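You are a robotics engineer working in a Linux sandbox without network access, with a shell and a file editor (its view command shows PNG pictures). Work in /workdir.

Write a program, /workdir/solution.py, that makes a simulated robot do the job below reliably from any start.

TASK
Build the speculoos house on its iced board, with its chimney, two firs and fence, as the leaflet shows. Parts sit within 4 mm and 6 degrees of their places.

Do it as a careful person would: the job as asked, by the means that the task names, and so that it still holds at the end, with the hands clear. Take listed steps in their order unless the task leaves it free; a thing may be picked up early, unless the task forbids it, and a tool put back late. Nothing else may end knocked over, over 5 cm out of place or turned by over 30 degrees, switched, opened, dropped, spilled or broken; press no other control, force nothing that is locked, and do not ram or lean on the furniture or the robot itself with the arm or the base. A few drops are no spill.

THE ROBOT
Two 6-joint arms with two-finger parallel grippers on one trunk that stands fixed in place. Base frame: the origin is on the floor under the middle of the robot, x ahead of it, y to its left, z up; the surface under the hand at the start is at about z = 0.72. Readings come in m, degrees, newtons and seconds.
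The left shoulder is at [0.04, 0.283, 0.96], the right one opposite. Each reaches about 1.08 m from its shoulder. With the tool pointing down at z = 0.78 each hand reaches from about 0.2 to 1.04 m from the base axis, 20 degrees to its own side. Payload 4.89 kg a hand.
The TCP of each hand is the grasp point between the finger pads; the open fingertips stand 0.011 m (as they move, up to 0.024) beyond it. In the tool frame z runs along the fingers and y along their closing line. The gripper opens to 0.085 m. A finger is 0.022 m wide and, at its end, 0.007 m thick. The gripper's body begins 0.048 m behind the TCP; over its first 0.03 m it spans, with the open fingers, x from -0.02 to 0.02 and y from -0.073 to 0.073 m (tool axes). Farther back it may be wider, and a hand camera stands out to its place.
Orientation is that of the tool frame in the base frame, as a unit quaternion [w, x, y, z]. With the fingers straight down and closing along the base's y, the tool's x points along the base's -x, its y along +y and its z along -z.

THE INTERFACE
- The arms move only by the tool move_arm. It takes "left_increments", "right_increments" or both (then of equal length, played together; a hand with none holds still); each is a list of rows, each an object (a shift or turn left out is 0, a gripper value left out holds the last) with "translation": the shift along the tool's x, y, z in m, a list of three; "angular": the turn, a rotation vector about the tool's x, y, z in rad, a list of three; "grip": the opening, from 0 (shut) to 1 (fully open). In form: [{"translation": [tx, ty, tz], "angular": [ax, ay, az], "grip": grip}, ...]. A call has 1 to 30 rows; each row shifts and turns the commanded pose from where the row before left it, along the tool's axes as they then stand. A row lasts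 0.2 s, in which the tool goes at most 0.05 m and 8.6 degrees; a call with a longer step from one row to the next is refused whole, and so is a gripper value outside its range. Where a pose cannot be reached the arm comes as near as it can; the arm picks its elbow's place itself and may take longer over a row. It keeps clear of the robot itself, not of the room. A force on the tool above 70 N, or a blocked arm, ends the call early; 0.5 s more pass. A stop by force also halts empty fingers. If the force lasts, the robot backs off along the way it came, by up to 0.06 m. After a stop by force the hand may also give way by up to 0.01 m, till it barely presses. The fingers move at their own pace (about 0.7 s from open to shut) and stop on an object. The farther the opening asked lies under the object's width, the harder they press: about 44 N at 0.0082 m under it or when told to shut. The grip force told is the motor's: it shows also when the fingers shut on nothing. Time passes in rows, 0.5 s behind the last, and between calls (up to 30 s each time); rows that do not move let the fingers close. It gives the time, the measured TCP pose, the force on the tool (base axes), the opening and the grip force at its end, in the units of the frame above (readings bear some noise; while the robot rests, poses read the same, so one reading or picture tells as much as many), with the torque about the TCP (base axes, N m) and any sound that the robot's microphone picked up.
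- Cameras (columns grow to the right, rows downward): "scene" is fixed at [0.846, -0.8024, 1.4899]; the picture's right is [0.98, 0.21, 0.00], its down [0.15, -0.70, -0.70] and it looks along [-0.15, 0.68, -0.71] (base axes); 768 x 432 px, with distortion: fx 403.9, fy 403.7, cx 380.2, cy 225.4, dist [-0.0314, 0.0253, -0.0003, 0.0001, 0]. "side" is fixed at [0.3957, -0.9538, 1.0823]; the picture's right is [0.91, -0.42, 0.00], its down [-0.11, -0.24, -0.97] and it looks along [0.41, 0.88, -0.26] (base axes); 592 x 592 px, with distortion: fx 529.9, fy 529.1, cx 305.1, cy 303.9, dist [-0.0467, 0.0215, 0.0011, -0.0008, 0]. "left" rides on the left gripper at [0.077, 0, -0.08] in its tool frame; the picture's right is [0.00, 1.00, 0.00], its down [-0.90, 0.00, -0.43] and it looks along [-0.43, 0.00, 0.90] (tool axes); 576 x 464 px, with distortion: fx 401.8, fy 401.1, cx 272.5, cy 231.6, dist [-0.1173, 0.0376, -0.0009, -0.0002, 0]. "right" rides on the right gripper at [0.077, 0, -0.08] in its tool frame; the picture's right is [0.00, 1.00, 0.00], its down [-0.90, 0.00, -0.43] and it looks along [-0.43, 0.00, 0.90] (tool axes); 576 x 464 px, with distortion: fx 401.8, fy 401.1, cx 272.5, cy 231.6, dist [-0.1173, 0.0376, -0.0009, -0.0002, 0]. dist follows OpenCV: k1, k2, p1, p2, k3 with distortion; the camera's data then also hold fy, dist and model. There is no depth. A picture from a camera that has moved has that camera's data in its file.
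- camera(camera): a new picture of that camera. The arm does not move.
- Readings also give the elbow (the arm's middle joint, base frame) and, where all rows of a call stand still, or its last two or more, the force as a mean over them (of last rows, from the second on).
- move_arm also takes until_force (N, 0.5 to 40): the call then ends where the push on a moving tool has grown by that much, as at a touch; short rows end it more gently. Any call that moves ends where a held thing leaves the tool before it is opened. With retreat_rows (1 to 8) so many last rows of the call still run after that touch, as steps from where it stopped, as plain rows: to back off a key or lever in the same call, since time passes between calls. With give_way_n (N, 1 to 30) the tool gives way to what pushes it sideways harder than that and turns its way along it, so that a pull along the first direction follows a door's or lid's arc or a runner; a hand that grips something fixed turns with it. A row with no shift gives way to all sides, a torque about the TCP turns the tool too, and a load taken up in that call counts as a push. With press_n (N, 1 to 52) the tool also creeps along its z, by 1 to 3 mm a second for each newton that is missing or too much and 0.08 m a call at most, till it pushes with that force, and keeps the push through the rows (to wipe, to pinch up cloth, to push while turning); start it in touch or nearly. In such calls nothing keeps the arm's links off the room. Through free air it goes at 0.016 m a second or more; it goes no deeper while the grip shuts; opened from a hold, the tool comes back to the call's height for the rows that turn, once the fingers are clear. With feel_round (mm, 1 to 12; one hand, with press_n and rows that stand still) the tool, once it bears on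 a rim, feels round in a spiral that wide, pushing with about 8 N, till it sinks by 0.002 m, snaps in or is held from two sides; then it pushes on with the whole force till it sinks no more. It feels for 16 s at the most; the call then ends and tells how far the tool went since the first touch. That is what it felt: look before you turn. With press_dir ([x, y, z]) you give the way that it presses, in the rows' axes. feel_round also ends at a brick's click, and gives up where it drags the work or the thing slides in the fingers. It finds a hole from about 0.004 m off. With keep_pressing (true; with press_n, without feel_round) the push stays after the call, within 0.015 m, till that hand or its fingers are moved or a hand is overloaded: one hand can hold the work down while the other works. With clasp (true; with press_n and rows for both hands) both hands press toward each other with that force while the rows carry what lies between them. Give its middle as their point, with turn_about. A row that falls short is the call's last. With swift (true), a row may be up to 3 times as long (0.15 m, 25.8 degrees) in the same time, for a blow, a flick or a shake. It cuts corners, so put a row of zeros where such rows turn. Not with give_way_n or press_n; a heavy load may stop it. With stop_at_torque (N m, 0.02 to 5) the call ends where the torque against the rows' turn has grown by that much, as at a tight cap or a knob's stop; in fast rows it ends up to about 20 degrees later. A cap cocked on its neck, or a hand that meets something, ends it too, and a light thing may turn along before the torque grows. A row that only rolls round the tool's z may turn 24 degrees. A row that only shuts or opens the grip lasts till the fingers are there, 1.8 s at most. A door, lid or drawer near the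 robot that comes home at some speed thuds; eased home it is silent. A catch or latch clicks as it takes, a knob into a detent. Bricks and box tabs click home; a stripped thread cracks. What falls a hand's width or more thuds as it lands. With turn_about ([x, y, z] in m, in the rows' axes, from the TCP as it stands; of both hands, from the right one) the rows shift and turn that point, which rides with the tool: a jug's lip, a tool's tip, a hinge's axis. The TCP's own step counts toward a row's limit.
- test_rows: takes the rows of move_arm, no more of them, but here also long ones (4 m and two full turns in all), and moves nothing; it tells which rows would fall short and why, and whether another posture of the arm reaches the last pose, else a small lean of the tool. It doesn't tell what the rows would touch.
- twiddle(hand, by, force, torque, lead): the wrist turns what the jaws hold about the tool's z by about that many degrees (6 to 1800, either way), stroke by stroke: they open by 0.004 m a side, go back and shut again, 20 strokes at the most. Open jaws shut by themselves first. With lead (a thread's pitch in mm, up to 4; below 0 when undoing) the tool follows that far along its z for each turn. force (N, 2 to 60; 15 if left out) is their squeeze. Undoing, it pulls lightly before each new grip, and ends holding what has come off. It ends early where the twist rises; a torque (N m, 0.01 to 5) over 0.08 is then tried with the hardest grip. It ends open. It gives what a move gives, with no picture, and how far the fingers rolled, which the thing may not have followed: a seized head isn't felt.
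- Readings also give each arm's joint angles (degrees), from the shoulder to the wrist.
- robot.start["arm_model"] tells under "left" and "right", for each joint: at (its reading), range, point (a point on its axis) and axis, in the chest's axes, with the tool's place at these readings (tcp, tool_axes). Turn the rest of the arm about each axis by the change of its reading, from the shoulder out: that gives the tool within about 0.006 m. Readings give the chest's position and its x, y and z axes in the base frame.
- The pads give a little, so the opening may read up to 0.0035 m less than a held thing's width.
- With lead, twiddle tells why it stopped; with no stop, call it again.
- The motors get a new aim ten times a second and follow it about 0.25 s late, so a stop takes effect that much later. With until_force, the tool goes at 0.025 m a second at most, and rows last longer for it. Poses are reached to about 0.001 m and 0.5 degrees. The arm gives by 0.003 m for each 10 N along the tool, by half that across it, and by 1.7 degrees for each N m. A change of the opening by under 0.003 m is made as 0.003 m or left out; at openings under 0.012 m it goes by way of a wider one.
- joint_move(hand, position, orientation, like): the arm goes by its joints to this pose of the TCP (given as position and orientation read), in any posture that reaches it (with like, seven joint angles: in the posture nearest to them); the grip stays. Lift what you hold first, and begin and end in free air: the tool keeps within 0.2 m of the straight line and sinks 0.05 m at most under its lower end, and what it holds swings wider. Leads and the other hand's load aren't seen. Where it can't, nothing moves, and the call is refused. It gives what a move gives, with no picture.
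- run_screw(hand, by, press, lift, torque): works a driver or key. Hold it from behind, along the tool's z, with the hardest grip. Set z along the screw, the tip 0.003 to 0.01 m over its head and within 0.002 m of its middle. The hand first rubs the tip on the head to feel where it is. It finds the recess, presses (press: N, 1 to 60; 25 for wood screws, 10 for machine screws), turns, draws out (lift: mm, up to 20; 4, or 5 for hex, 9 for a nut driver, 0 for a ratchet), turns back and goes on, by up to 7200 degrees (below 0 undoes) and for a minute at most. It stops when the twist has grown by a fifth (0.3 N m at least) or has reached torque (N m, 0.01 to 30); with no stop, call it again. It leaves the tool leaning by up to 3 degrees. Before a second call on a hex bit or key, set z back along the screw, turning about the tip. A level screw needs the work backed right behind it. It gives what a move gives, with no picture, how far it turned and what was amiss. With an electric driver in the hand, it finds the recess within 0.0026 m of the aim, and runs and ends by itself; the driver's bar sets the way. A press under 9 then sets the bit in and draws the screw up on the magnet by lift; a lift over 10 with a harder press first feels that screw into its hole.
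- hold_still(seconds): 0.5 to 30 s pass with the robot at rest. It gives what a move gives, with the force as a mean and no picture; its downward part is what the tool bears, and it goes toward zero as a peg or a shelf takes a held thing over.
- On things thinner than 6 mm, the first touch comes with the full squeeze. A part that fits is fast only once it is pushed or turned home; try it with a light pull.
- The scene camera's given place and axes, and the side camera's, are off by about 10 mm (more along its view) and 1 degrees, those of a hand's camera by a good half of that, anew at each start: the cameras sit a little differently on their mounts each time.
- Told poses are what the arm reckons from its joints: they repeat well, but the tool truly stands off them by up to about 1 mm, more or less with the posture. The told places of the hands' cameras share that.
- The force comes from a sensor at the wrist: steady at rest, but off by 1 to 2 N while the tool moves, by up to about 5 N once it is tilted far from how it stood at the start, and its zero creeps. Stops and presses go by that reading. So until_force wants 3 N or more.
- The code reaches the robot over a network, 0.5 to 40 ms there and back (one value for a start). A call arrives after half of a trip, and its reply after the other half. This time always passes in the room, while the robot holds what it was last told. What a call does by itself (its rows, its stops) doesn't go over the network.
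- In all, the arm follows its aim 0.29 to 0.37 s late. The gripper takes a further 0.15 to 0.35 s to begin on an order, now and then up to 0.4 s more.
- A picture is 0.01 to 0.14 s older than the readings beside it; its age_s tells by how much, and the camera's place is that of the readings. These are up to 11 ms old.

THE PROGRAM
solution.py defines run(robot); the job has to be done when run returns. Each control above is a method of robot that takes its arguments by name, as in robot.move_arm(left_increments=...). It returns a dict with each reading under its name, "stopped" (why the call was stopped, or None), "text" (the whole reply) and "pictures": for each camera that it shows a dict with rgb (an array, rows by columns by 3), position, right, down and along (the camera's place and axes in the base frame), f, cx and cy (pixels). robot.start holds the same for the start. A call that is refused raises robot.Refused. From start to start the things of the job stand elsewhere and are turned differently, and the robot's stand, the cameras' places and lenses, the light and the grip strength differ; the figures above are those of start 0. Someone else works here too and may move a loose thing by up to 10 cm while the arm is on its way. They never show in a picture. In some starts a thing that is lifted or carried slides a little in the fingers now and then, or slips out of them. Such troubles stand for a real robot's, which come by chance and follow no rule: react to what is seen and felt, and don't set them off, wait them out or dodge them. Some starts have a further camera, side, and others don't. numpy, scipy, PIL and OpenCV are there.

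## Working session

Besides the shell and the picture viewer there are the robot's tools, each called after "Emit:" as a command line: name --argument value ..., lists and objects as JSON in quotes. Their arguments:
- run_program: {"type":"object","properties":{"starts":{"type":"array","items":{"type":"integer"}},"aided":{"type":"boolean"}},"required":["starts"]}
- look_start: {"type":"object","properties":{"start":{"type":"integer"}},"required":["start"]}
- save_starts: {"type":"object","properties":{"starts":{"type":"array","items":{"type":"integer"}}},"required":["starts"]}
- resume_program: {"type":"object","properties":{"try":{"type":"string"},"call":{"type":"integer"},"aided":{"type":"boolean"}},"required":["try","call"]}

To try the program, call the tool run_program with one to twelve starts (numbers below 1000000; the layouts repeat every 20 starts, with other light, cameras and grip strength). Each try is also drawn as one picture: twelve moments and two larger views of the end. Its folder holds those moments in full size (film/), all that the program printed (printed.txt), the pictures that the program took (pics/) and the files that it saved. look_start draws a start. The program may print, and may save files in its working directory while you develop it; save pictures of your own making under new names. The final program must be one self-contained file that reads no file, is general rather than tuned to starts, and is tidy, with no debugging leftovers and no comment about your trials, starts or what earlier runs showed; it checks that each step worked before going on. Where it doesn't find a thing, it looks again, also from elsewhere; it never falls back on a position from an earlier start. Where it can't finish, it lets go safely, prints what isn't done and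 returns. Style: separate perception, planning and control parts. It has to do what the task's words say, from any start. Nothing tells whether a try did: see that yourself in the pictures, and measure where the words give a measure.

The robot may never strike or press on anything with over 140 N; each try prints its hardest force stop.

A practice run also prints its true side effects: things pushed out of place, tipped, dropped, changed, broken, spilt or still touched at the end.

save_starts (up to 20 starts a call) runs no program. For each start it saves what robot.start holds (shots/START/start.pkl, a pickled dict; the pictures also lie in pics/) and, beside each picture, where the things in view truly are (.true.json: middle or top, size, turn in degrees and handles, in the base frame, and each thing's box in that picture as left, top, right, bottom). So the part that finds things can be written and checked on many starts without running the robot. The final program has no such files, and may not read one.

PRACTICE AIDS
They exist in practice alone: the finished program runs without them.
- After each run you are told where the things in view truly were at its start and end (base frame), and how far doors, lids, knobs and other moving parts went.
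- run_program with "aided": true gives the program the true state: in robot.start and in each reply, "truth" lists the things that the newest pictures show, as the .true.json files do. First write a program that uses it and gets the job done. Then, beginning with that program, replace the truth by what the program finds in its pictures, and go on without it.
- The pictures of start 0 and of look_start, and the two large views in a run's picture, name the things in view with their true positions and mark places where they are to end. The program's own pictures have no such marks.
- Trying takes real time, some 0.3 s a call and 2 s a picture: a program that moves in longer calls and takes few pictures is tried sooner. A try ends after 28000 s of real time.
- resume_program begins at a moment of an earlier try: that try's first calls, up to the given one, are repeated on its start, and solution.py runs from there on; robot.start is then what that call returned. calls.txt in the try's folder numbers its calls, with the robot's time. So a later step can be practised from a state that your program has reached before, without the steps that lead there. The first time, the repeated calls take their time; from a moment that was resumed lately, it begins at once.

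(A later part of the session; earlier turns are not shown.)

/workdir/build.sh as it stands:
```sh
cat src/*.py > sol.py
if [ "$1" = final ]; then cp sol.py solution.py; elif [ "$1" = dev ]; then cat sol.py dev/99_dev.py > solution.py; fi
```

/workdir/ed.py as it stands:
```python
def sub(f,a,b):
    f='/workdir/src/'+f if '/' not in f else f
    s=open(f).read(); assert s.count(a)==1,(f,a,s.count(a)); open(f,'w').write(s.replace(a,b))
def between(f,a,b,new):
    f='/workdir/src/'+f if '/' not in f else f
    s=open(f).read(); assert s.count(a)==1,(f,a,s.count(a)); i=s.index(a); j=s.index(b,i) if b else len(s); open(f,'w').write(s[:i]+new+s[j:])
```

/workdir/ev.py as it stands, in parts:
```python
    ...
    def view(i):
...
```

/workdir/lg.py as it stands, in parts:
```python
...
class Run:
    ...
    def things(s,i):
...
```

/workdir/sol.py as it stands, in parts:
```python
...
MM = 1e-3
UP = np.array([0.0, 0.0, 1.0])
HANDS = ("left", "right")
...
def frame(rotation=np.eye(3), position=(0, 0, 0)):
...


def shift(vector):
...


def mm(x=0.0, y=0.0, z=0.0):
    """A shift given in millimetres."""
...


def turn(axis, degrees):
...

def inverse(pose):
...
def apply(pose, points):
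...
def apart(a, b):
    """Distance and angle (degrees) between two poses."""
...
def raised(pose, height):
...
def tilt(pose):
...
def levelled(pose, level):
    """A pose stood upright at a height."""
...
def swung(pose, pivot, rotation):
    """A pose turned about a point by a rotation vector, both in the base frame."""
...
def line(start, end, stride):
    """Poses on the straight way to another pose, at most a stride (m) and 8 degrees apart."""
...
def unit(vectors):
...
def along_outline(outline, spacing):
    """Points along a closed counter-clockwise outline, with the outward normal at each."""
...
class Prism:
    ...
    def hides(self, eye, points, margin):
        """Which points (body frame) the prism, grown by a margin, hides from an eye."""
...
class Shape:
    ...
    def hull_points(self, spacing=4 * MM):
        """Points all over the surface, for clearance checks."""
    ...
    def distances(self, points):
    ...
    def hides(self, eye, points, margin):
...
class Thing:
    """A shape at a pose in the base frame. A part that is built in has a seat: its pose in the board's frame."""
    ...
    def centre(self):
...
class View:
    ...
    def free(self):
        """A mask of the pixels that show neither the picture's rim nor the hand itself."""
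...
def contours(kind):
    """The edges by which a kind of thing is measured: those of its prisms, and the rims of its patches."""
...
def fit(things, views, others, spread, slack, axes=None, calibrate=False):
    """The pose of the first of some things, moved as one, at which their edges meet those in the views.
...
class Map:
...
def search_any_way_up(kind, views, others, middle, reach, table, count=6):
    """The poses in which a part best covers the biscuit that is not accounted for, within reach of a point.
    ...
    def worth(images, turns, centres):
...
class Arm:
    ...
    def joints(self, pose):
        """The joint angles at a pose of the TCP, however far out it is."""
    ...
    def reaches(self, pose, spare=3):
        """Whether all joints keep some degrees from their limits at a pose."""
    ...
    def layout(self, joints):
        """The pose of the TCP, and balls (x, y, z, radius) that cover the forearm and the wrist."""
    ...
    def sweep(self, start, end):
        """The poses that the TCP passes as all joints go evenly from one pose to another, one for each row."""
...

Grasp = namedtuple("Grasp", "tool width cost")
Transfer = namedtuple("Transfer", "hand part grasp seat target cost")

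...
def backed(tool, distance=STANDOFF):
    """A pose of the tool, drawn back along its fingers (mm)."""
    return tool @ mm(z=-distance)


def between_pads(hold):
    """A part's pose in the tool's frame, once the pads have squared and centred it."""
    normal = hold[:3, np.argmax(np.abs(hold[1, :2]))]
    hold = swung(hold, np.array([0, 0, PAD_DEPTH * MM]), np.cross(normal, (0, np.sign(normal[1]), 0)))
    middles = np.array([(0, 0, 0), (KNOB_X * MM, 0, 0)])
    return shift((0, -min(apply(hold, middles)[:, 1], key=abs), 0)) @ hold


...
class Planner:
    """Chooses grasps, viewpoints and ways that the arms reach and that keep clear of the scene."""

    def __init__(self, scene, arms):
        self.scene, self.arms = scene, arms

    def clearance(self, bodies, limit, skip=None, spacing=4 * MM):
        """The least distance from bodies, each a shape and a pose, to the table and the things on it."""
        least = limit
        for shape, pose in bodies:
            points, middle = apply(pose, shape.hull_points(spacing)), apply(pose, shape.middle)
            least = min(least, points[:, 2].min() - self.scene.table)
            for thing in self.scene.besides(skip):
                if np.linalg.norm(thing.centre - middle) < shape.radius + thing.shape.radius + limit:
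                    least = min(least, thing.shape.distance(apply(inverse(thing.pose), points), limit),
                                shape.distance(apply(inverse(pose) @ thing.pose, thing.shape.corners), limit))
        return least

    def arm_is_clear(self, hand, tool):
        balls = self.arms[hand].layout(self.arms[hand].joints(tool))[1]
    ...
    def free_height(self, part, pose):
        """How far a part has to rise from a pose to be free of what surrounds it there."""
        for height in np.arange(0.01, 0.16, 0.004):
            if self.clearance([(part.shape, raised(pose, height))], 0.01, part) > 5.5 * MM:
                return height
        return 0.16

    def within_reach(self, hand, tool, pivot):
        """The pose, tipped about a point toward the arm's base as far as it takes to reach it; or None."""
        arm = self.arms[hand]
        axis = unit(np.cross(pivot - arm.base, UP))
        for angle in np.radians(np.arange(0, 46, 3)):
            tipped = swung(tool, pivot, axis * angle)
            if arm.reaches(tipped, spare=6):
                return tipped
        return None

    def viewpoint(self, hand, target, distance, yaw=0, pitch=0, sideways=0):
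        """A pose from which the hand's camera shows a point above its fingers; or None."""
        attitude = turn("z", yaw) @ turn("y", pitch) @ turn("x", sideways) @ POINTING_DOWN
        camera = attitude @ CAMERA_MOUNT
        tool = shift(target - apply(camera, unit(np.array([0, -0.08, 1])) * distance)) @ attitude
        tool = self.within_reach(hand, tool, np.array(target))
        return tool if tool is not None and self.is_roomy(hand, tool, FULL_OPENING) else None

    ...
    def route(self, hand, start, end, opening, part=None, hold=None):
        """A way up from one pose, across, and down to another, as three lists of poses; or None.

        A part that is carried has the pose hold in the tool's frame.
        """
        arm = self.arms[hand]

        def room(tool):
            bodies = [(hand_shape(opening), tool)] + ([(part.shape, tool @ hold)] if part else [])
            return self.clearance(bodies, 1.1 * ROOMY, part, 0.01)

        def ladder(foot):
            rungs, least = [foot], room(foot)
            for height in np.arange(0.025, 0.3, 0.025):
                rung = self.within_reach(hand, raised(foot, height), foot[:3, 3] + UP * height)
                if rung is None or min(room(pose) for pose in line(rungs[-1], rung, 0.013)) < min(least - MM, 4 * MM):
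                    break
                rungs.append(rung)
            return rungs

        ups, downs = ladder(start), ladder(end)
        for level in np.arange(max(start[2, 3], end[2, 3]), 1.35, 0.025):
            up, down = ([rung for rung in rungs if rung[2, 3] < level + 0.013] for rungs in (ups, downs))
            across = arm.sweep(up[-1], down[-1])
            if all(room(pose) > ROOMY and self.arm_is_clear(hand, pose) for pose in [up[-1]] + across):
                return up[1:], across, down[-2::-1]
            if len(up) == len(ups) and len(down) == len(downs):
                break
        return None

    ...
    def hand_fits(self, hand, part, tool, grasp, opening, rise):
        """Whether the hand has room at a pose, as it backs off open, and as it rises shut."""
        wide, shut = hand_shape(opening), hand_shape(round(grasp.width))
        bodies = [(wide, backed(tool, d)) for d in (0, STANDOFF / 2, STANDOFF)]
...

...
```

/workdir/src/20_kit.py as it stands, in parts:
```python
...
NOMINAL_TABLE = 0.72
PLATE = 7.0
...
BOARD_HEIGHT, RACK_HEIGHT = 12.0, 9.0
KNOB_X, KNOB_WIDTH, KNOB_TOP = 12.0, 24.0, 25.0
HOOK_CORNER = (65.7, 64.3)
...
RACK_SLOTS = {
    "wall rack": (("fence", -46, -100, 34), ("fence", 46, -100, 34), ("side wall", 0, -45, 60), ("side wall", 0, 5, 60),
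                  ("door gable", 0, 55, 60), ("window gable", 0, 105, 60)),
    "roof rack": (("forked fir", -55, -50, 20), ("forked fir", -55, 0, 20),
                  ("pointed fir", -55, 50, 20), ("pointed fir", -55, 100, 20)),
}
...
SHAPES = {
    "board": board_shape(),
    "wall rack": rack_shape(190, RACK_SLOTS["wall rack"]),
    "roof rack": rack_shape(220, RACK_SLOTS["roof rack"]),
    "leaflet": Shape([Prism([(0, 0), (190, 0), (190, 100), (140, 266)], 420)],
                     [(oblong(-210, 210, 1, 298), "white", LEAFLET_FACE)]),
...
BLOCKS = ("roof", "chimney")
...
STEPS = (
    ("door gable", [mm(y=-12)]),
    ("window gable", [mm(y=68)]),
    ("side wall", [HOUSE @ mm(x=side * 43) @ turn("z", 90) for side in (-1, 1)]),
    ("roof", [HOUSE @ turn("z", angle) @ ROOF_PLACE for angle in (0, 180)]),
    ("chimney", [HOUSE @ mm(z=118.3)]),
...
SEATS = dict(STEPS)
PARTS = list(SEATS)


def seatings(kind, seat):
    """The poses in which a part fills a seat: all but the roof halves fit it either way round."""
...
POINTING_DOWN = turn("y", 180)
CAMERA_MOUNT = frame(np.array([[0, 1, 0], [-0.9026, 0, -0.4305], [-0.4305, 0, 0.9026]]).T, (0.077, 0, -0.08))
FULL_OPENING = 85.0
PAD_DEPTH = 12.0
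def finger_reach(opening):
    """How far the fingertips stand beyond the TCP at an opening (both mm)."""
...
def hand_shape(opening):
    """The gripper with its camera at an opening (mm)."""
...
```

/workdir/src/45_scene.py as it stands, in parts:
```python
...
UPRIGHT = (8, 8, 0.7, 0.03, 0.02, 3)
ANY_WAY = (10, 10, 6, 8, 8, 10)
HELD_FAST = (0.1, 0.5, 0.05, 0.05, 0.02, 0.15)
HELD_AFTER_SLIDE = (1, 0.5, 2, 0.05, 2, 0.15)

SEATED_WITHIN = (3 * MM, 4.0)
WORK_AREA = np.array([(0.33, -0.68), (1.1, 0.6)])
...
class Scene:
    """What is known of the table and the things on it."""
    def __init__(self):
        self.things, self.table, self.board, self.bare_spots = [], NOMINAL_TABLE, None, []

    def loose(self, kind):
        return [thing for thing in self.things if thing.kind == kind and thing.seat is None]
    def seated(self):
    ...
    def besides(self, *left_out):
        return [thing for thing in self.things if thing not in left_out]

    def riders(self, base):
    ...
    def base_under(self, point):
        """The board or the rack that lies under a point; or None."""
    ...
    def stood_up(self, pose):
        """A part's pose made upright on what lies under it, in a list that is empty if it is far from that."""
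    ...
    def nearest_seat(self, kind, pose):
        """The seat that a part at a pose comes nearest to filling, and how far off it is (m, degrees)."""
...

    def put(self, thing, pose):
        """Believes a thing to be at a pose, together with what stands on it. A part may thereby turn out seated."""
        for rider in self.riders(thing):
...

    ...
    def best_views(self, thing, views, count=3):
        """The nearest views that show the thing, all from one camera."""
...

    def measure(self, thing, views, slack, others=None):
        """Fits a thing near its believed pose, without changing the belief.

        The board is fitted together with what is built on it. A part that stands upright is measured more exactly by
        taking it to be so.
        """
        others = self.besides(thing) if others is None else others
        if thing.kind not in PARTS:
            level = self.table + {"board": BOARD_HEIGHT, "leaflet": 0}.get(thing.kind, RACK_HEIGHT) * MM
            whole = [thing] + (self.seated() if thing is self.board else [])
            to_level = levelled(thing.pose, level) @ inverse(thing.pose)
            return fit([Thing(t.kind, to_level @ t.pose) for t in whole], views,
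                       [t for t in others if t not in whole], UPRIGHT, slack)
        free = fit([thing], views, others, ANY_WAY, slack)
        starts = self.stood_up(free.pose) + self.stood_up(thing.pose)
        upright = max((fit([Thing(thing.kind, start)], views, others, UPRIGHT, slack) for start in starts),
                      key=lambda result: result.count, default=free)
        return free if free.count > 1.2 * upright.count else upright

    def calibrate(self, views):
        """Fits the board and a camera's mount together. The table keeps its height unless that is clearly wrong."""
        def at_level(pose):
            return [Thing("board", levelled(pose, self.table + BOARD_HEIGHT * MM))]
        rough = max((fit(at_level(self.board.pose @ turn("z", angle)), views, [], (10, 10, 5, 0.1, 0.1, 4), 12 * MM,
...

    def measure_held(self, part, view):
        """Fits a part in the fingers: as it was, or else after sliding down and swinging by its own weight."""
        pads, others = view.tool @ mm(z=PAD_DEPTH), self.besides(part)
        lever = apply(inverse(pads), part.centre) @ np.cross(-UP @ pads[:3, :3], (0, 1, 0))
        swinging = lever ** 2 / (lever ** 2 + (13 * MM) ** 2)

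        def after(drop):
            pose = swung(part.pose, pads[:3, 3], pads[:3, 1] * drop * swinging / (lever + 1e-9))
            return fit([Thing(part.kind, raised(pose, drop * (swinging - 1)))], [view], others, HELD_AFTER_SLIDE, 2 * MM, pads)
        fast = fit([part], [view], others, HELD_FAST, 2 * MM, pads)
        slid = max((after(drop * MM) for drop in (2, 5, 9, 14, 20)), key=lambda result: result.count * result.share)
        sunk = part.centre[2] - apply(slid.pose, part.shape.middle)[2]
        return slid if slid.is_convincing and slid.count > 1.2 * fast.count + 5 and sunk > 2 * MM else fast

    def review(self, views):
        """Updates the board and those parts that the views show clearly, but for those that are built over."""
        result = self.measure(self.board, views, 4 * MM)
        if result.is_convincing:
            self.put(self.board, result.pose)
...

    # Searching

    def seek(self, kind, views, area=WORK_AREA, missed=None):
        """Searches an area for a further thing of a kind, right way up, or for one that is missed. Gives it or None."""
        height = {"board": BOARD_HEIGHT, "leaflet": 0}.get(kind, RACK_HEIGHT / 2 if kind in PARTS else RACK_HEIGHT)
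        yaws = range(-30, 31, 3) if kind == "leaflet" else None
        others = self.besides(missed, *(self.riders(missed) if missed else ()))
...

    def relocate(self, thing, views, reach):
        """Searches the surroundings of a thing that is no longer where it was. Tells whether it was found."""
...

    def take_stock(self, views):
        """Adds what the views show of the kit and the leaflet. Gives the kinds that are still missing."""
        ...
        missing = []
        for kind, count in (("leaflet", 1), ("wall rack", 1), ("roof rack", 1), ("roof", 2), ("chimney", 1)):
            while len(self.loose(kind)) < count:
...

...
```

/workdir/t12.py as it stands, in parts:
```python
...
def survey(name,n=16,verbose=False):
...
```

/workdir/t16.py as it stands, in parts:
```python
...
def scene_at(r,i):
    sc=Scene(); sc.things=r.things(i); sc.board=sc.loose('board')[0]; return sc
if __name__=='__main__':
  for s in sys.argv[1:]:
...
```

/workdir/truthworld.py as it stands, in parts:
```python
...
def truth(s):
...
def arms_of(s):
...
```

```bash
cd /workdir && cat > /tmp/e.py <<'EOF'
from ed import *
between('45_scene.py','HELD_FAST = ','SEATED_WITHIN','''SEATED = (0.3, 0.3, 0.3, 0.2, 0.2, 0.3)
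HELD = (0.1, 0.5, 0.05, 0.05, 0.02, 0.15)

''')
sub('45_scene.py','''        self.things, self.table, self.board, self.bare_spots = [], NOMINAL_TABLE, None, []
''','''        self.things, self.table, self.board, self.bare_spots = [], NOMINAL_TABLE, None, []
        self.idle_hand = None
''')
sub('45_scene.py','''        return [thing for thing in self.things if thing not in left_out]
''','''        """Everything that can be in the way, but for some things."""
        return [thing for thing in self.things + [self.idle_hand] if thing and thing not in left_out]

    def open_seats(self, kind):
        taken = [t.seat[:3, 3] for t in self.seated() if t.kind == kind]
        return [seat for seat in SEATS[kind] if not any(np.allclose(seat[:3, 3], place) for place in taken)]

    def is_built_over(self, part):
        return part.seat is not None and any(
            t.kind in BUILT_OVER_BY.get(part.kind, ()) and np.linalg.norm(t.centre - part.centre) < 0.12
            for t in self.seated())

    def vacant_slots(self, part):
        """The poses in which a part could stand in its rack."""
        slots = [rack.pose @ mm(x, y) for rack in self.things for kind, x, y, _ in RACK_SLOTS.get(rack.kind, ())
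                 if kind == part.kind]
        return [slot for slot in slots
                if all(apart(t.pose, slot)[0] > 0.02 for t in self.besides(part) if t.kind in PARTS)]
''')
between('45_scene.py','''        free = fit([thing], views, others, ANY_WAY, slack)''','    def calibrate','''        free = fit([thing], views, others, ANY_WAY, slack)
        usual = [fit([Thing(thing.kind, start)], views, others, UPRIGHT, slack)
                 for start in self.stood_up(free.pose) + self.stood_up(thing.pose)]
        seat, distance, _ = self.nearest_seat(thing.kind, thing.pose)
        if distance < 15 * MM:
            usual.append(fit([Thing(thing.kind, self.board.pose @ seat)], views, others, SEATED, 2 * MM))
        best = max(usual, key=lambda result: result.count, default=free)
        return free if free.count > 1.2 * best.count else best

''')
sub('45_scene.py','''A part that stands upright is measured more exactly by
        taking it to be so.''','''A part is taken to stand upright, or in its seat,
        unless another pose agrees clearly better with the views.''')
between('45_scene.py','    def measure_held','    # Searching','''    def measure_held(self, part, view):
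        """Fits a part in the fingers of the hand that took the view."""
        return fit([part], [view], self.besides(part), HELD, 2 * MM, view.tool @ mm(z=PAD_DEPTH))

    def review(self, views):
        """Updates the parts that the views show clearly out of place. Gives those that should show but do not."""
        missed = []
        for part in [t for t in self.things if t.kind in PARTS and not self.is_built_over(t)]:
            believed = fit([part], views, self.besides(part), (1, 1, 1, 1, 1, 1), 2 * MM)
            if believed.expected > 80 and believed.share < 0.7:
                result = self.measure(part, views, 10 * MM)
                if result.share > 0.7 and result.count > max(80, 1.3 * believed.count):
                    self.put(part, result.pose)
                elif max(believed.share, result.share) < 0.3:
                    missed.append(part)
        return missed

''')
sub('20_kit.py','''PARTS = list(SEATS)
''','''PARTS = list(SEATS)
BUILT_OVER_BY = {"door gable": ("side wall",), "window gable": ("side wall",), "side wall": ("roof",),
                 "roof": ("chimney",), "forked fir": ("pointed fir",)}
''')
EOF
python3 /tmp/e.py; sh build.sh; cat > t17.py <<'EOF'
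# finder on known parts, using three calibration/overview views; review false alarms
from t12 import *
s=sys.argv[1]
r,sc,vs,res=survey('013_start'+s)
print(res)
for t in list(sc.things):
    if t.kind not in PARTS: continue
    views=sc.best_views(t,vs,3); p=t.pose; t0=time.time()
    sc.things.remove(t); q=Thing(t.kind,shift((.03,.04,0))@levelled(p,.72)@turn('z',40)); sc.things.append(q)
    ok=sc.relocate(q,views,.12)
    d=min((apart(q.pose,x) for x in seatings(t.kind,p)),key=lambda a:a[1])
    print(t.kind,[v.number for v in views],ok,'%.1f mm %.1f deg'%(d[0]*1e3,d[1]),'%.1fs'%(time.time()-t0),flush=True)
    sc.things.remove(q); sc.things.append(t)
EOF
export OMP_NUM_THREADS=1;  (python3 t17.py 103 > /tmp/a.txt 2>&1 & python3 t17.py 113 > /tmp/b.txt 2>&1; wait); cat /tmp/a.txt /tmp/b.txt
```

```text
((True, True), [], [])
fence [0, 13] True 57.0 mm 105.7 deg 1.8s
fence [13, 14, 0] True 38.4 mm 168.7 deg 3.0s
side wall [0, 14] True 0.1 mm 0.1 deg 2.3s
side wall [15, 0, 14] True 0.0 mm 0.0 deg 3.4s
door gable [15, 0] True 0.1 mm 0.1 deg 2.3s
window gable [15, 0, 11] True 1.7 mm 0.0 deg 3.3s
forked fir [1, 2] True 0.0 mm 0.0 deg 1.5s
forked fir [1, 8, 2] True 0.0 mm 0.0 deg 2.6s
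pointed fir [8, 1, 2] True 0.0 mm 0.0 deg 1.9s
pointed fir [8, 1, 2] True 0.0 mm 0.0 deg 1.7s
roof [8, 1] True 0.2 mm 0.0 deg 3.2s
roof [1] True 20.2 mm 174.6 deg 1.5s
chimney [10, 9, 0] True 32.9 mm 137.3 deg 4.4s
((True, True), [], [])
fence [0] True 0.0 mm 0.0 deg 1.3s
fence [0, 14, 13] True 0.2 mm 0.0 deg 2.3s
side wall [0, 13] True 0.4 mm 0.5 deg 2.1s
side wall [15, 0] True 81.5 mm 179.7 deg 2.1s
door gable [15, 0] True 0.1 mm 0.0 deg 2.3s
window gable [15, 0, 11] True 0.7 mm 0.1 deg 2.8s
forked fir [1, 2] True 0.0 mm 0.1 deg 1.9s
forked fir [8, 1, 2] True 0.0 mm 0.0 deg 2.5s
pointed fir [8, 1, 2] True 0.0 mm 0.0 deg 1.5s
pointed fir [8, 1, 2] True 0.1 mm 0.0 deg 1.5s
roof [8, 1] True 0.0 mm 0.0 deg 2.5s
roof [1] True 5.3 mm 0.8 deg 1.5s
chimney [2, 1] True 0.0 mm 0.0 deg 3.4s
```

```bash
cd /workdir && cat > /tmp/e.py <<'EOF'
from ed import *
between('45_scene.py','''        others = self.besides(thing)
        guesses = [thing.pose] + search_any''','''    def take_stock''','''        others, middle = self.besides(thing), shift(thing.shape.middle)

        def best_of(poses):
            results = [self.measure(Thing(thing.kind, pose), views, 5 * MM, others) for pose in poses]
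            return max(results, key=lambda result: result.count * result.share)
        first = best_of([thing.pose] + search_any_way_up(thing.kind, views, others, thing.centre, reach, self.table))
        axis = "z" if thing.kind == "roof" else "y"
        best = best_of([first.pose @ middle @ turn(axis, angle) @ inverse(middle) for angle in range(0, 360, 90)])
        if best.is_convincing:
            self.put(thing, best.pose)
        return best.is_convincing

''')
s=open('t17.py').read()
s=s.replace("    sc.things.remove(q); sc","    o=sc.besides(q); print('      found',sc.measure(q,views,3e-3,o)[1:],'true',sc.measure(Thing(t.kind,p),views,3e-3,o)[1:]) if d[0]>.004 else 0\n    sc.things.remove(q); sc")
open('t17.py','w').write(s)
EOF
python3 /tmp/e.py; sh build.sh;export OMP_NUM_THREADS=1;  ((python3 t17.py 103;python3 t17.py 109) > /tmp/a.txt 2>&1 & (python3 t17.py 113;python3 t17.py 111) > /tmp/b.txt 2>&1; wait); cat /tmp/a.txt /tmp/b.txt | grep -v 'True [01]\.'
```

```text
((True, True), [], [])
fence [0, 13] True 38.5 mm 77.1 deg 2.0s
      found (194, np.int64(274)) true (245, np.int64(300))
side wall [0, 14] True 78.5 mm 167.4 deg 2.5s
      found (165, np.int64(182)) true (142, np.int64(147))
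side wall [15, 0, 14] True 79.3 mm 179.1 deg 3.7s
      found (290, np.int64(303)) true (287, np.int64(313))
roof [1] True 16.5 mm 174.0 deg 1.6s
      found (262, np.int64(283)) true (284, np.int64(337))
chimney [10, 9, 0] True 25.5 mm 126.7 deg 4.3s
      found (297, np.int64(508)) true (476, np.int64(506))
((True, True), [], ['roof [-0.6 -2.   0.6] y0.8 t3.1'])
fence [6, 7, 5] True 36.5 mm 177.8 deg 3.2s
      found (290, np.int64(348)) true (307, np.int64(392))
forked fir [10, 9] True 75.4 mm 165.3 deg 2.1s
      found (178, np.int64(190)) true (195, np.int64(271))
pointed fir [10, 9, 11] True 2.8 mm 0.8 deg 2.4s
((True, True), [], [])
side wall [15, 0] True 81.0 mm 178.8 deg 2.5s
      found (302, np.int64(351)) true (210, np.int64(226))
roof [1] True 2.2 mm 0.4 deg 1.8s
((True, True), [], ['chimney [ 0.2 -1.4 -0.2] y0.5 t3.2'])
side wall [15, 0] True 63.9 mm 168.1 deg 2.8s
      found (237, np.int64(289)) true (226, np.int64(277))
forked fir [10, 9] True 42.4 mm 67.3 deg 1.9s
      found (245, np.int64(278)) true (136, np.int64(165))
pointed fir [10, 9, 12] True 48.5 mm 81.4 deg 2.6s
      found (213, np.int64(241)) true (265, np.int64(363))
roof [1] True 2.9 mm 0.4 deg 2.3s
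chimney [9, 10, 12] True 7.9 mm 17.2 deg 4.0s
      found (349, np.int64(358)) true (348, np.int64(358))
```

```bash
cd /workdir && cat > t18.py <<'EOF'
# board fit at hover: as is, and with a displaced belief
from t16 import *
rng=np.random.default_rng(0)
for s in sys.argv[1:]:
    r=Run('013_start'+s); out=[]; moved=[]
    for i,e in enumerate(r.log):
        if not e['held'] or not r.log[i-1]['held']: continue
        kind,hold=e['held']; sc=scene_at(r,i)
        part=min((t for t in sc.things if t.kind==kind and t.seat is None),key=lambda t:apart(t.pose,r.log[i-1]['tool']@hold)[0]); part.pose=e['tool']@hold
        v=r.view(i); res=sc.measure(sc.board,[v],6e-3); d=apart(res.pose,sc.board.pose)
        if res.share<.75 or res.count<60 or d[0]>.003: out.append('%d %s %d/%d %.1f'%(i,kind[:6],res.count,res.expected,d[0]*1e3))
        if i%3==0:
            a=rng.uniform(0,6.3); sc.put(sc.board,shift(np.array([np.cos(a),np.sin(a),0])*rng.uniform(.015,.08))@sc.board.pose)
            res=sc.measure(sc.board,[v],6e-3); moved.append('%d/%d'%(res.count,res.expected))
    print(s,out,'\n   moved',' '.join(moved),flush=True)
EOF
export OMP_NUM_THREADS=1;  (python3 t18.py 117 118 101 102 103 > /tmp/a.txt 2>&1 & python3 t18.py 104 105 107 109 113 > /tmp/b.txt 2>&1; wait); cat /tmp/a.txt /tmp/b.txt
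```

```text
117 ['45 roof 188/304 1.8', '46 roof 133/295 3.8'] 
   moved 0/150 35/153 21/410 10/136 27/84 362/450
118 ['39 side w 461/654 1.7', '40 side w 357/581 2.2', '51 roof 301/471 0.5', '52 roof 272/363 0.6'] 
   moved 0/126 434/493 29/501 27/386 112/295 26/171
101 ['44 roof 268/385 0.6', '73 pointe 694/1001 2.4', '74 pointe 542/758 0.4', '79 pointe 425/660 2.2', '80 pointe 338/575 1.6', '85 fence 460/729 1.9', '86 fence 302/416 1.2', '91 fence 552/750 1.0', '92 fence 205/341 0.7'] 
   moved 
102 ['58 chimne 434/592 1.0', '75 pointe 612/847 1.2', '76 pointe 477/704 0.5', '81 pointe 452/711 1.9', '82 pointe 367/630 1.0', '87 fence 514/802 2.7', '88 fence 263/445 1.8', '93 fence 502/800 1.0', '94 fence 207/341 1.3'] 
   moved 20/257 63/263 50/458 27/167 21/49 61/393 96/329 58/335 18/570
103 ['54 roof 175/288 1.7', '55 roof 379/546 2.1', '60 chimne 488/745 2.0', '61 chimne 262/642 1.9', '72 forked 249/380 1.6', '73 forked 192/331 1.3', '78 pointe 447/683 2.5', '79 pointe 397/683 2.6', '84 pointe 464/748 3.0', '85 pointe 413/630 1.5', '90 fence 435/620 2.8', '96 fence 476/725 1.9', '97 fence 217/343 1.9'] 
   moved 0/285 179/605 58/491 16/306 0/25 171/464 29/281 9/78 58/499 60/401 27/541 19/407
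104 ['31 side w 703/809 3.1'] 
   moved 
105 ['35 window 324/457 2.1', '36 window 169/289 1.6', '40 window 0/0 0.0'] 
   moved 0/148 149/197 6/68
107 ['31 side w 469/637 2.0', '32 side w 384/561 1.7', '36 side w 426/585 1.8', '37 side w 365/510 1.0'] 
   moved 0/253 54/288 208/234 108/129 111/241
109 ['26 window 260/383 2.2', '32 side w 456/656 1.2', '38 side w 443/658 1.2', '43 roof 291/397 1.4', '44 roof 175/258 2.4', '45 roof 335/364 3.4', '49 roof 384/513 1.5', '50 roof 224/328 2.5', '61 chimne 771/1120 1.9', '62 chimne 619/1009 0.8', '68 forked 147/221 1.4', '79 pointe 867/1219 1.7', '80 pointe 674/940 1.1', '85 pointe 451/727 3.6', '86 pointe 488/756 2.4', '91 fence 447/736 2.2', '92 fence 291/481 1.7', '97 fence 498/808 2.5', '98 fence 199/367 1.8'] 
   moved 51/136
113 ['53 roof 265/377 1.2', '59 chimne 400/583 0.7', '63 chimne 500/689 0.8', '64 chimne 406/590 1.7'] 
   moved 43/422 103/239 0/66
```

```bash
cd /workdir && cat > /tmp/e.py <<'EOF'
from ed import *
between('45_scene.py','''    def measure(self, thing, views, slack, others=None):''','''        free = fit([thing], views, others, ANY_WAY, slack)''','''    def measure(self, thing, views, slack, others=None):
        """Fits a thing near its believed pose, without changing the belief."""
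        others = self.besides(thing) if others is None else others
        return (self.measure_part if thing.kind in PARTS else self.measure_furniture)(thing, views, slack, others)

    def measure_furniture(self, thing, views, slack, others):
        """The board, a rack or the leaflet. Where the house hides the board, both are fitted together."""
        pose = levelled(thing.pose, self.table + TOP_HEIGHTS[thing.kind] * MM)
        result = fit([Thing(thing.kind, pose)], views, others, UPRIGHT, slack)
        if thing is self.board and not (result.is_convincing and result.count > 100) and self.seated():
            whole = [Thing("board", pose)] + [Thing(t.kind, pose @ t.seat) for t in self.seated()]
            return fit(whole, views, [t for t in others if t.seat is None], UPRIGHT, slack)
        return result

    def measure_part(self, thing, views, slack, others):
        """A part is taken to stand upright, or in its seat, unless another pose agrees clearly better."""
''')
sub('45_scene.py','''        height = {"board": BOARD_HEIGHT, "leaflet": 0}.get(kind, RACK_HEIGHT / 2 if kind in PARTS else RACK_HEIGHT)
''','''        height = TOP_HEIGHTS.get(kind, RACK_HEIGHT / 2)
''')
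sub('20_kit.py','''KNOB_X, KNOB_WIDTH''','''TOP_HEIGHTS = {"board": BOARD_HEIGHT, "wall rack": RACK_HEIGHT, "roof rack": RACK_HEIGHT, "leaflet": 0.0}
KNOB_X, KNOB_WIDTH''')
sub('45_scene.py','''    def put(self, thing, pose):''','''    def clearance(self, bodies, limit, skip=None, spacing=4 * MM):
        """The least distance from bodies, each a shape and a pose, to the table and the things on it."""
        least = limit
        for shape, pose in bodies:
            points, middle = apply(pose, shape.hull_points(spacing)), apply(pose, shape.middle)
            least = min(least, points[:, 2].min() - self.table)
            for thing in self.besides(skip):
                if np.linalg.norm(thing.centre - middle) < shape.radius + thing.shape.radius + limit:
                    least = min(least, thing.shape.distance(apply(inverse(thing.pose), points), limit),
                                shape.distance(apply(inverse(pose) @ thing.pose, thing.shape.corners), limit))
        return least

    def put(self, thing, pose):''')
sub('45_scene.py','''        def best_of(poses):
            results = [self.measure(Thing(thing.kind, pose), views, 5 * MM, others) for pose in poses]
            return max(results, key=lambda result: result.count * result.share)
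''','''        def worth(result):
            rests = -2.5 * MM < self.clearance([(thing.shape, result.pose)], 0.01, thing) < 4 * MM
            return result.count * result.share * (1.4 if rests else 1) * (1.2 if tilt(result.pose) < 1 else 1)

        def best_of(poses):
            return max((self.measure(Thing(thing.kind, pose), views, 5 * MM, others) for pose in poses), key=worth)
''')
EOF
python3 /tmp/e.py; cat > src/60_plan.py <<'EOF'


Grasp = namedtuple("Grasp", "tool width cost")
Transfer = namedtuple("Transfer", "hand part grasp seat target cost onward", defaults=[None])

# Where the middle of the pads may lie on the faces of an upright part (x, z).
GRIP_SPOTS = {
    "door gable": [(0, 100), (15, 92), (-15, 92), (25, 85), (-25, 85)],
    "side wall": [(x, 58) for x in range(-42, 43, 14)],
    "forked fir": [(0, 56)],
    "pointed fir": [(side * x, z) for side in (-1, 1) for x in (17.5, 19.5, 22) for z in (46, 52)],
    "fence": [(x, z) for x in range(-27, 28, 9) for z in (29.5, 32.5)],
    "roof": [(0, 22), (0, 24)],
    "chimney": [(0, 32), (-7, 32), (7, 32)],
}
# Where a part that lies flat can be pinched by its rim: the middle (x, z), the closing axis and the width.
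RIM_SPOTS = {
    "door gable": [(x, 39.85, "z", 79.7) for x in (-53, 53)],
    "side wall": [(x, 38.5, "z", 77) for x in (-50, -23, 0, 23, 50)],
    "forked fir": [(0, 0.5, "x", 31)],
    "pointed fir": [(0, 0.5, "x", 31)],
    "fence": [(0, 14, "x", 72), (-18, 20, "z", 40), (18, 20, "z", 40)],
    "roof": [],
    "chimney": [(0, z, "x", 36) for z in (8, 22, 36)],
}
for spots in (GRIP_SPOTS, RIM_SPOTS):
    spots["window gable"] = spots["door gable"]
STANDOFF = 45.0
TIGHT, ROOMY = 1.8 * MM, 22 * MM


def other(hand):
    return HANDS[1 - HANDS.index(hand)]


def approach_opening(width):
    return round(min(width + (11 if width < 10 else 16), FULL_OPENING))


def release_opening(width):
    return round(min(width + 8, FULL_OPENING))


def backed(tool, distance=STANDOFF):
    """A pose of the tool, drawn back along its fingers (mm)."""
    return tool @ mm(z=-distance)


def between_pads(hold, grasp):
    """A part's pose in the tool's frame, once the pads have squared and centred it."""
    hold = swung(hold, np.array([0, 0, PAD_DEPTH * MM]), np.cross((hold @ grasp.tool)[:3, 1], (0, 1, 0)))
    return shift((0, -(hold @ grasp.tool)[1, 3], 0)) @ hold


def face_grasp(kind, x, z, lean, side):
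    """The grasp by two opposite faces at a spot, in a list that is empty if the fingers do not fit there."""
    shape = SHAPES[kind]
    tool = mm(KNOB_X * (kind == "roof")) @ turn("z", side) @ mm(x, 0, z) @ turn("y", lean + 180) @ mm(z=-PAD_DEPTH)
    width = {"roof": KNOB_WIDTH, "chimney": 36 if side % 180 else 22}.get(kind, PLATE)
    pad = np.array([(across, 0, along) for across in range(-10, 11, 2) for along in range(-13, 24, 2)]) * MM
    area = 4 * np.sum(shape.distances(apply(tool, pad)) < 0)
    fits = area > 180 and shape.distance(apply(tool, hand_shape(release_opening(width)).hull_points())) > TIGHT
    return [Grasp(tool, width, 5000 / area + 0.3 * abs(x) + side % 180 / 6)] if fits else []


@lru_cache(maxsize=None)
def grasps(kind):
    """The ways to hold a part so that it can be built in: from above, with the fingers upright or leaning."""
    sides = (0, 90, 180, 270) if kind in BLOCKS else (0, 180)
    return [grasp._replace(cost=grasp.cost + abs(lean))
            for (x, z), lean, side in itertools.product(GRIP_SPOTS[kind], range(-50, 51, 10), sides)
            for grasp in face_grasp(kind, x, z, lean, side)]


@lru_cache(maxsize=None)
def rescue_grasps(kind):
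    """The ways to pick up a part that has fallen: by its faces from any side, or by its rim."""
    prism, found = SHAPES[kind].prisms[0], []
    for point, outward in zip(*along_outline(prism.outline, 20 * MM)) if kind != "roof" else ():
        for slant, side in itertools.product((-30, 0, 30), (0, 180)):
            lean = np.degrees(np.arctan2(*outward)) + slant
            x, z = point / MM - 15 * np.array([np.sin(np.radians(lean)), np.cos(np.radians(lean))])
            found += face_grasp(kind, x, z, lean, side)
    for (x, z, axis, width), side, roll in itertools.product(RIM_SPOTS[kind], (0, 180), (0, 180)):
        tips = turn("z", side) @ mm(x, prism.half / MM - 1, z) @ turn("x", -90) @ turn("z", roll + 90 * (axis == "x"))
        found.append(Grasp(backed(tips, finger_reach(width)), width, 25))
    return found


def hands_apart(giving, taking):
    """Whether two hands have room at one part, as one comes in open and the other then backs off."""
    def gap(still, moving, opening, distances):
        points = hand_shape(opening).hull_points(0.01)
        return min(hand_shape(round(still.width)).distance(apply(inverse(still.tool) @ backed(moving.tool, d), points))
                   for d in distances)
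    return (gap(giving, taking, approach_opening(taking.width), (0, 22, 45)) > 7 * MM
            and gap(taking, giving, release_opening(giving.width), (0, 25, 50, 80)) > 7 * MM)


class Planner:
    """Chooses grasps, viewpoints and ways that the arms reach and that keep clear of the scene."""

    def __init__(self, scene, arms):
        self.scene, self.arms = scene, arms

    # Room and reach

    def balls(self, hand, tool):
        return self.arms[hand].layout(self.arms[hand].joints(tool))[1]

    def arm_is_clear(self, hand, tool):
        balls = self.balls(hand, tool)
        return all(t.shape.distance(apply(inverse(t.pose), balls[:, :3]), 0.08) > balls[:, 3].max() + 0.01
                   for t in self.scene.besides() if t.kind in ("leaflet", "cloth", "hand"))

    def is_roomy(self, hand, tool, opening):
        room = self.scene.clearance([(hand_shape(opening), tool)], 0.03, None, 0.01)
        return room > ROOMY and self.arm_is_clear(hand, tool)

    def free_height(self, part, pose):
        """How far a part has to rise from a pose to be free of what surrounds it there."""
        for height in np.arange(0.01, 0.16, 0.004):
            if self.scene.clearance([(part.shape, raised(pose, height))], 0.01, part) > 5.5 * MM:
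                return height
        return 0.16

    def strain(self, hand, tool, rise):
        """What it costs to work at a pose, to back off from it and to rise from it; infinite if out of reach."""
        arm = self.arms[hand]
        if tool[2, 2] > -0.4 or not all(arm.reaches(pose) for pose in (tool, backed(tool), raised(tool, rise))):
            return np.inf
        elbow, roll = np.degrees(arm.joints(raised(tool, rise))[[2, 5]])
        return 1.5 * max(0, 35 - elbow) + 0.03 * abs(roll)

    def hand_fits(self, hand, part, tool, width, opening, rise, margin=TIGHT):
        """Whether the hand has room at a pose, as it backs off open, and as it rises shut."""
        bodies = [(hand_shape(opening), backed(tool, d)) for d in (0, STANDOFF / 2, STANDOFF)]
        bodies += [(hand_shape(round(width)), raised(tool, h)) for h in np.arange(rise, 0.005, -0.015)]
        return all(self.scene.clearance([b], 0.005, part) > margin for b in bodies) and self.arm_is_clear(hand, tool)

    def within_reach(self, hand, tool, pivot):
        """The pose, tipped about a point toward the arm's base as far as it takes to reach it; or None."""
        arm = self.arms[hand]
        axis = unit(np.cross(pivot - arm.base, UP))
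        for angle in np.radians(np.arange(0, 46, 3)):
            tipped = swung(tool, pivot, axis * angle)
            if arm.reaches(tipped, spare=6):
                return tipped
        return None

    # Viewpoints and ways

    def viewpoint(self, hand, target, distance, yaw=0, pitch=0, sideways=0):
        """A pose from which the hand's camera shows a point above its fingers; or None."""
        attitude = turn("z", yaw) @ turn("y", pitch) @ turn("x", sideways) @ POINTING_DOWN
        camera = attitude @ CAMERA_MOUNT
        tool = shift(target - apply(camera, unit(np.array([0, -0.08, 1])) * distance)) @ attitude
        tool = self.within_reach(hand, tool, np.array(target))
        return tool if tool is not None and self.is_roomy(hand, tool, FULL_OPENING) else None

    def side_views(self, hand, part, tool, opening):
        """Poses beside and behind a grasp, at most one a side; first the one that shows the most of the part."""
        points, options = apply(part.pose, contours(part.kind).points[::3]), {}
        for aside, back in itertools.product((-75, 75), (80, 120, 160)):
            pose = self.within_reach(hand, tool @ mm(0, aside, -back), part.centre)
            if pose is not None and self.is_roomy(hand, pose, opening):
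                eye, hidden = (pose @ CAMERA_MOUNT)[:3, 3], np.zeros(len(points), bool)
                for thing in self.scene.besides(part):
                    hidden |= thing.shape.hides(apply(inverse(thing.pose), eye), apply(inverse(thing.pose), points), 0)
                options.setdefault(aside, []).append((hidden.mean() + back / 200, pose))
        best = [min(side, key=lambda option: option[0]) for side in options.values()]
        return [pose for _, pose in sorted(best, key=lambda option: option[0])]

    def route(self, hand, start, end, opening, part=None, hold=None):
        """A way up from one pose, across, and down to another, as three lists of poses; or None.

        A part that is carried has the pose hold in the tool's frame.
        """
        def room(tool):
            bodies = [(hand_shape(opening), tool)] + ([(part.shape, tool @ hold)] if part else [])
            return self.scene.clearance(bodies, 1.1 * ROOMY, part, 0.01)

        def ladder(foot):
            rungs, least = [foot], room(foot)
            for height in np.arange(0.025, 0.3, 0.025):
                rung = self.within_reach(hand, raised(foot, height), foot[:3, 3] + UP * height)
                if rung is None or min(room(pose) for pose in line(rungs[-1], rung, 0.013)) < min(least - MM, 4 * MM):
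                    break
                rungs.append(rung)
            return rungs

        ups, downs = ladder(start), ladder(end)
        for level in np.arange(max(start[2, 3], end[2, 3]), 1.35, 0.025):
            up, down = ([rung for rung in rungs if rung[2, 3] < level + 0.013] for rungs in (ups, downs))
            across = self.arms[hand].sweep(up[-1], down[-1])
            if all(room(pose) > ROOMY and self.arm_is_clear(hand, pose) for pose in [up[-1]] + across):
                return up[1:], across, down[-2::-1]
            if len(up) == len(ups) and len(down) == len(downs):
                break
        return None

    # Transfers

    def carries(self, hand, part, grasp, start, end):
        return self.route(hand, start @ grasp.tool, end @ grasp.tool, round(grasp.width), part, inverse(grasp.tool))

    def transfer(self, parts, targets):
        """The easiest way for one hand to bring one of the parts to one of the targets; or None.

        A target is a seat (or None) and a pose.
        """
        rises = [self.free_height(parts[0], pose) for _, pose in targets]
        options = []
        for part in parts:
            lift = self.free_height(part, part.pose)
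            for hand, grasp in itertools.product(HANDS, grasps(part.kind)):
                crossing = 40 * max(0, part.centre[1] * (1 if hand == "right" else -1))
                taking = grasp.cost + crossing + self.strain(hand, part.pose @ grasp.tool, lift)
                for (seat, pose), rise in zip(targets, rises) if taking < np.inf else ():
                    cost = taking + self.strain(hand, pose @ grasp.tool, rise) - 20 * pose[0, 3]
                    if cost < np.inf:
                        options.append((Transfer(hand, part, grasp, seat, pose, cost), lift, rise))
        blocked = set()
        for option, lift, rise in sorted(options, key=lambda entry: entry[0].cost):
            hand, part, grasp, _, target, *_ = option
            for pose, opening, height in ((part.pose, approach_opening, lift), (target, release_opening, rise)):
                tool = pose @ grasp.tool
                key = hand, tool.tobytes()
                if key in blocked or not self.hand_fits(hand, part, tool, grasp.width, opening(grasp.width), height):
                    blocked.add(key)
                    break
            else:
                if self.carries(hand, part, grasp, raised(part.pose, lift), raised(target, rise)):
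                    return option
        return None

    def stands(self, hand, part, choices, targets, opening, count):
        """The easiest few of the grasps and targets at which a hand has room, each as a transfer."""
        options = []
        for seat, pose in targets:
            rise = self.free_height(part, pose)
            for grasp in choices:
                tool = pose @ grasp.tool
                cost = grasp.cost + self.strain(hand, tool, rise) + 0.5 * tilt(tool @ POINTING_DOWN)
                if cost < np.inf:
                    options.append((Transfer(hand, part, grasp, seat, pose, cost), tool, rise))
        fitting = (option for option, tool, rise in sorted(options, key=lambda entry: entry[0].cost)
                   if self.hand_fits(hand, part, tool, option.grasp.width, opening(option.grasp.width), rise))
        return list(itertools.islice(fitting, count))

    def meeting(self, giving, taking):
        """A pose of a part in mid-air at which both hands can hold it, each from its own side; or None."""
        tools = {move.hand: move.grasp.tool for move in (giving, taking)}
        left, right = (tools[hand][:3, 2] for hand in HANDS)
        if not -0.7 < left @ right < 0.4 or not hands_apart(giving.grasp, taking.grasp):
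            return None
        up, across = -unit(left + right), unit(right - left)
        level = frame(np.array([np.cross(across, up), across, up])) @ shift(-giving.part.shape.middle)
        for z, x, pitch, roll in itertools.product((0.93, 1.02), (0.5, 0.6), (0, -25), (0, -20, 20)):
            pose = shift((x, 0, z)) @ turn("y", pitch) @ turn("x", roll) @ level
            if all(self.arms[hand].reaches(backed(pose @ tool, d), 8) for hand, tool in tools.items() for d in (0, 90)):
                first, second = (self.balls(hand, pose @ tool) for hand, tool in tools.items())
                bodies = [(giving.part.shape, pose)] + [(hand_shape(FULL_OPENING), pose @ t) for t in tools.values()]
                if (np.linalg.norm(first[:, None, :3] - second[:, :3], axis=2).min() > 0.17
                        and self.scene.clearance(bodies, 0.05, giving.part, 0.01) > 0.04):
                    return pose
        return None

    def handover(self, part, targets):
        """A transfer into mid-air, with one onward from there by the other hand; or None."""
        pairs = []
        for hand in HANDS:
            giving = self.stands(hand, part, rescue_grasps(part.kind), [(None, part.pose)], approach_opening, 14)
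            taking = self.stands(other(hand), part, grasps(part.kind), targets, release_opening, 60 * bool(giving))
            pairs += itertools.product(giving, taking)
        lifted_out = raised(part.pose, self.free_height(part, part.pose))
        for giving, taking in sorted(pairs, key=lambda pair: pair[0].cost + pair[1].cost):
            pose = self.meeting(giving, taking)
            above = raised(taking.target, self.free_height(part, taking.target))
            if (pose is not None and self.carries(giving.hand, part, giving.grasp, lifted_out, pose)
                    and self.carries(taking.hand, part, taking.grasp, pose, above)):
                return giving._replace(target=pose, onward=taking)
        return None

    def stopovers(self, part):
        """Targets at which a part can be stood to be taken anew: in its rack, or else on the bare table."""
        if part.kind not in BLOCKS:
            return [(None, pose) for slot in self.scene.vacant_slots(part) for pose in seatings(part.kind, slot)]
        poses = [shift((*spot, self.scene.table)) @ turn("z", yaw)
                 for spot in self.scene.bare_spots[:12:3] for yaw in range(0, 360, 45)]
        return [(None, pose) for pose in poses if self.scene.clearance([(part.shape, raised(pose, 0.02))], 0.03, part)
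                > 0.019]

    def by_stopover(self, part, targets):
        """A transfer to a stopover from which one of the targets can be reached; or None."""
        pose = part.pose
        for stopover in self.stopovers(part):
            part.pose = stopover[1]
            onward = self.transfer([part], targets)
            part.pose = pose
            there = onward and self.transfer([part], [stopover])
            if there:
                return there
        return None

    def next_move(self, kind):
        """How to go on with a kind of part; None if there is no way.

        A part that lies on the board goes first. While there is a choice of parts, the hardest seat goes first.
        """
        scene = self.scene
        parts = [t for t in scene.loose(kind) if scene.base_under(t.centre) is scene.board] or scene.loose(kind)
        seats = [[(seat, scene.board.pose @ seat) for seat in seatings(kind, place)] for place in scene.open_seats(kind)]
        direct = [move for targets in seats if parts for move in [self.transfer(parts, targets)] if move]
        if direct:
            return max(direct, key=lambda move: move.cost)
        for part in parts:
            move = (self.by_stopover(part, sum(seats, [])) or self.handover(part, sum(seats, []))
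                    or self.handover(part, self.stopovers(part)[:8]))
            if move:
                return move
        return None
EOF
sh build.sh; cat > feas.py <<'EOF'
from truthworld import *
import sys,time
def world(s):
    sc=Scene(); sc.things=truth(s); sc.board=sc.loose('board')[0]; pl=Planner(sc,arms_of(s))
    rx=sc.loose('wall rack')[0].pose[0,3]; sc.things.append(Thing('leaflet',shift((max(rx+.155,sc.board.pose[0,3]+.13),sc.board.pose[1,3]-.04,.72))))
    sc.bare_spots=[np.array(p) for p in [(.42,0)]*3+[(.42,.1)]*3]
    return sc,pl
def desc(m):
    G=m.grasp.tool; p=apply(G,np.array([0,0,.012]))*1e3
    return '%s%s:%s%.0f,%.0f/%.0f w%.0f'%('' if m.seat is not None or m.onward else 'STAGE ',m.part.kind[:5],m.hand[0],p[0],p[2],np.degrees(np.arccos(-G[2,2])),m.grasp.width)+(' >> '+desc(m.onward) if m.onward else '')
if __name__=='__main__':
  for s in map(int,sys.argv[1:]):
    sc,pl=world(s); out=[]; t0=time.time()
    for kind,_ in STEPS:
        while sc.open_seats(kind):
            m=pl.next_move(kind)
            if m is None: out.append('FAIL '+kind); break
            out.append(desc(m)); m=m.onward or m
            sc.put(m.part,m.target)
    print(s,'%.0fs'%(time.time()-t0),' | '.join(o for o in out if 'STAGE' in o or '>>' in o or 'FAIL' in o or '/0 ' not in o),flush=True)
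EOF
export OMP_NUM_THREADS=1; (python3 feas.py 0 1 2 7 9 > /tmp/a.txt 2>&1 & python3 feas.py 11 12 16 17 > /tmp/b.txt 2>&1; wait); cat /tmp/a.txt /tmp/b.txt
```

```text
0 8s 
1 7s roof:l12,24/20 w24 | point:r20,46/10 w7
2 8s roof:l12,22/10 w24
7 6s roof:r12,24/30 w24 | forke:r0,56/10 w7 | point:r20,46/10 w7
9 7s windo:l0,100/10 w7 | side :l0,58/10 w7 | roof:l12,24/20 w24 | forke:r0,56/10 w7
11 8s windo:l0,100/40 w7 | side :r0,58/10 w7 | side :l0,58/10 w7 | roof:r12,24/30 w24
12 7s windo:l0,100/10 w7 | roof:r12,24/30 w24
16 6s roof:r12,24/40 w24 | forke:r0,56/10 w7 | point:r20,52/20 w7
17 7s door :l0,100/20 w7 | windo:l0,100/50 w7 | side :r-14,58/20 w7 | side :l14,58/20 w7 | roof:r12,24/30 w24 | forke:r0,56/10 w7
```

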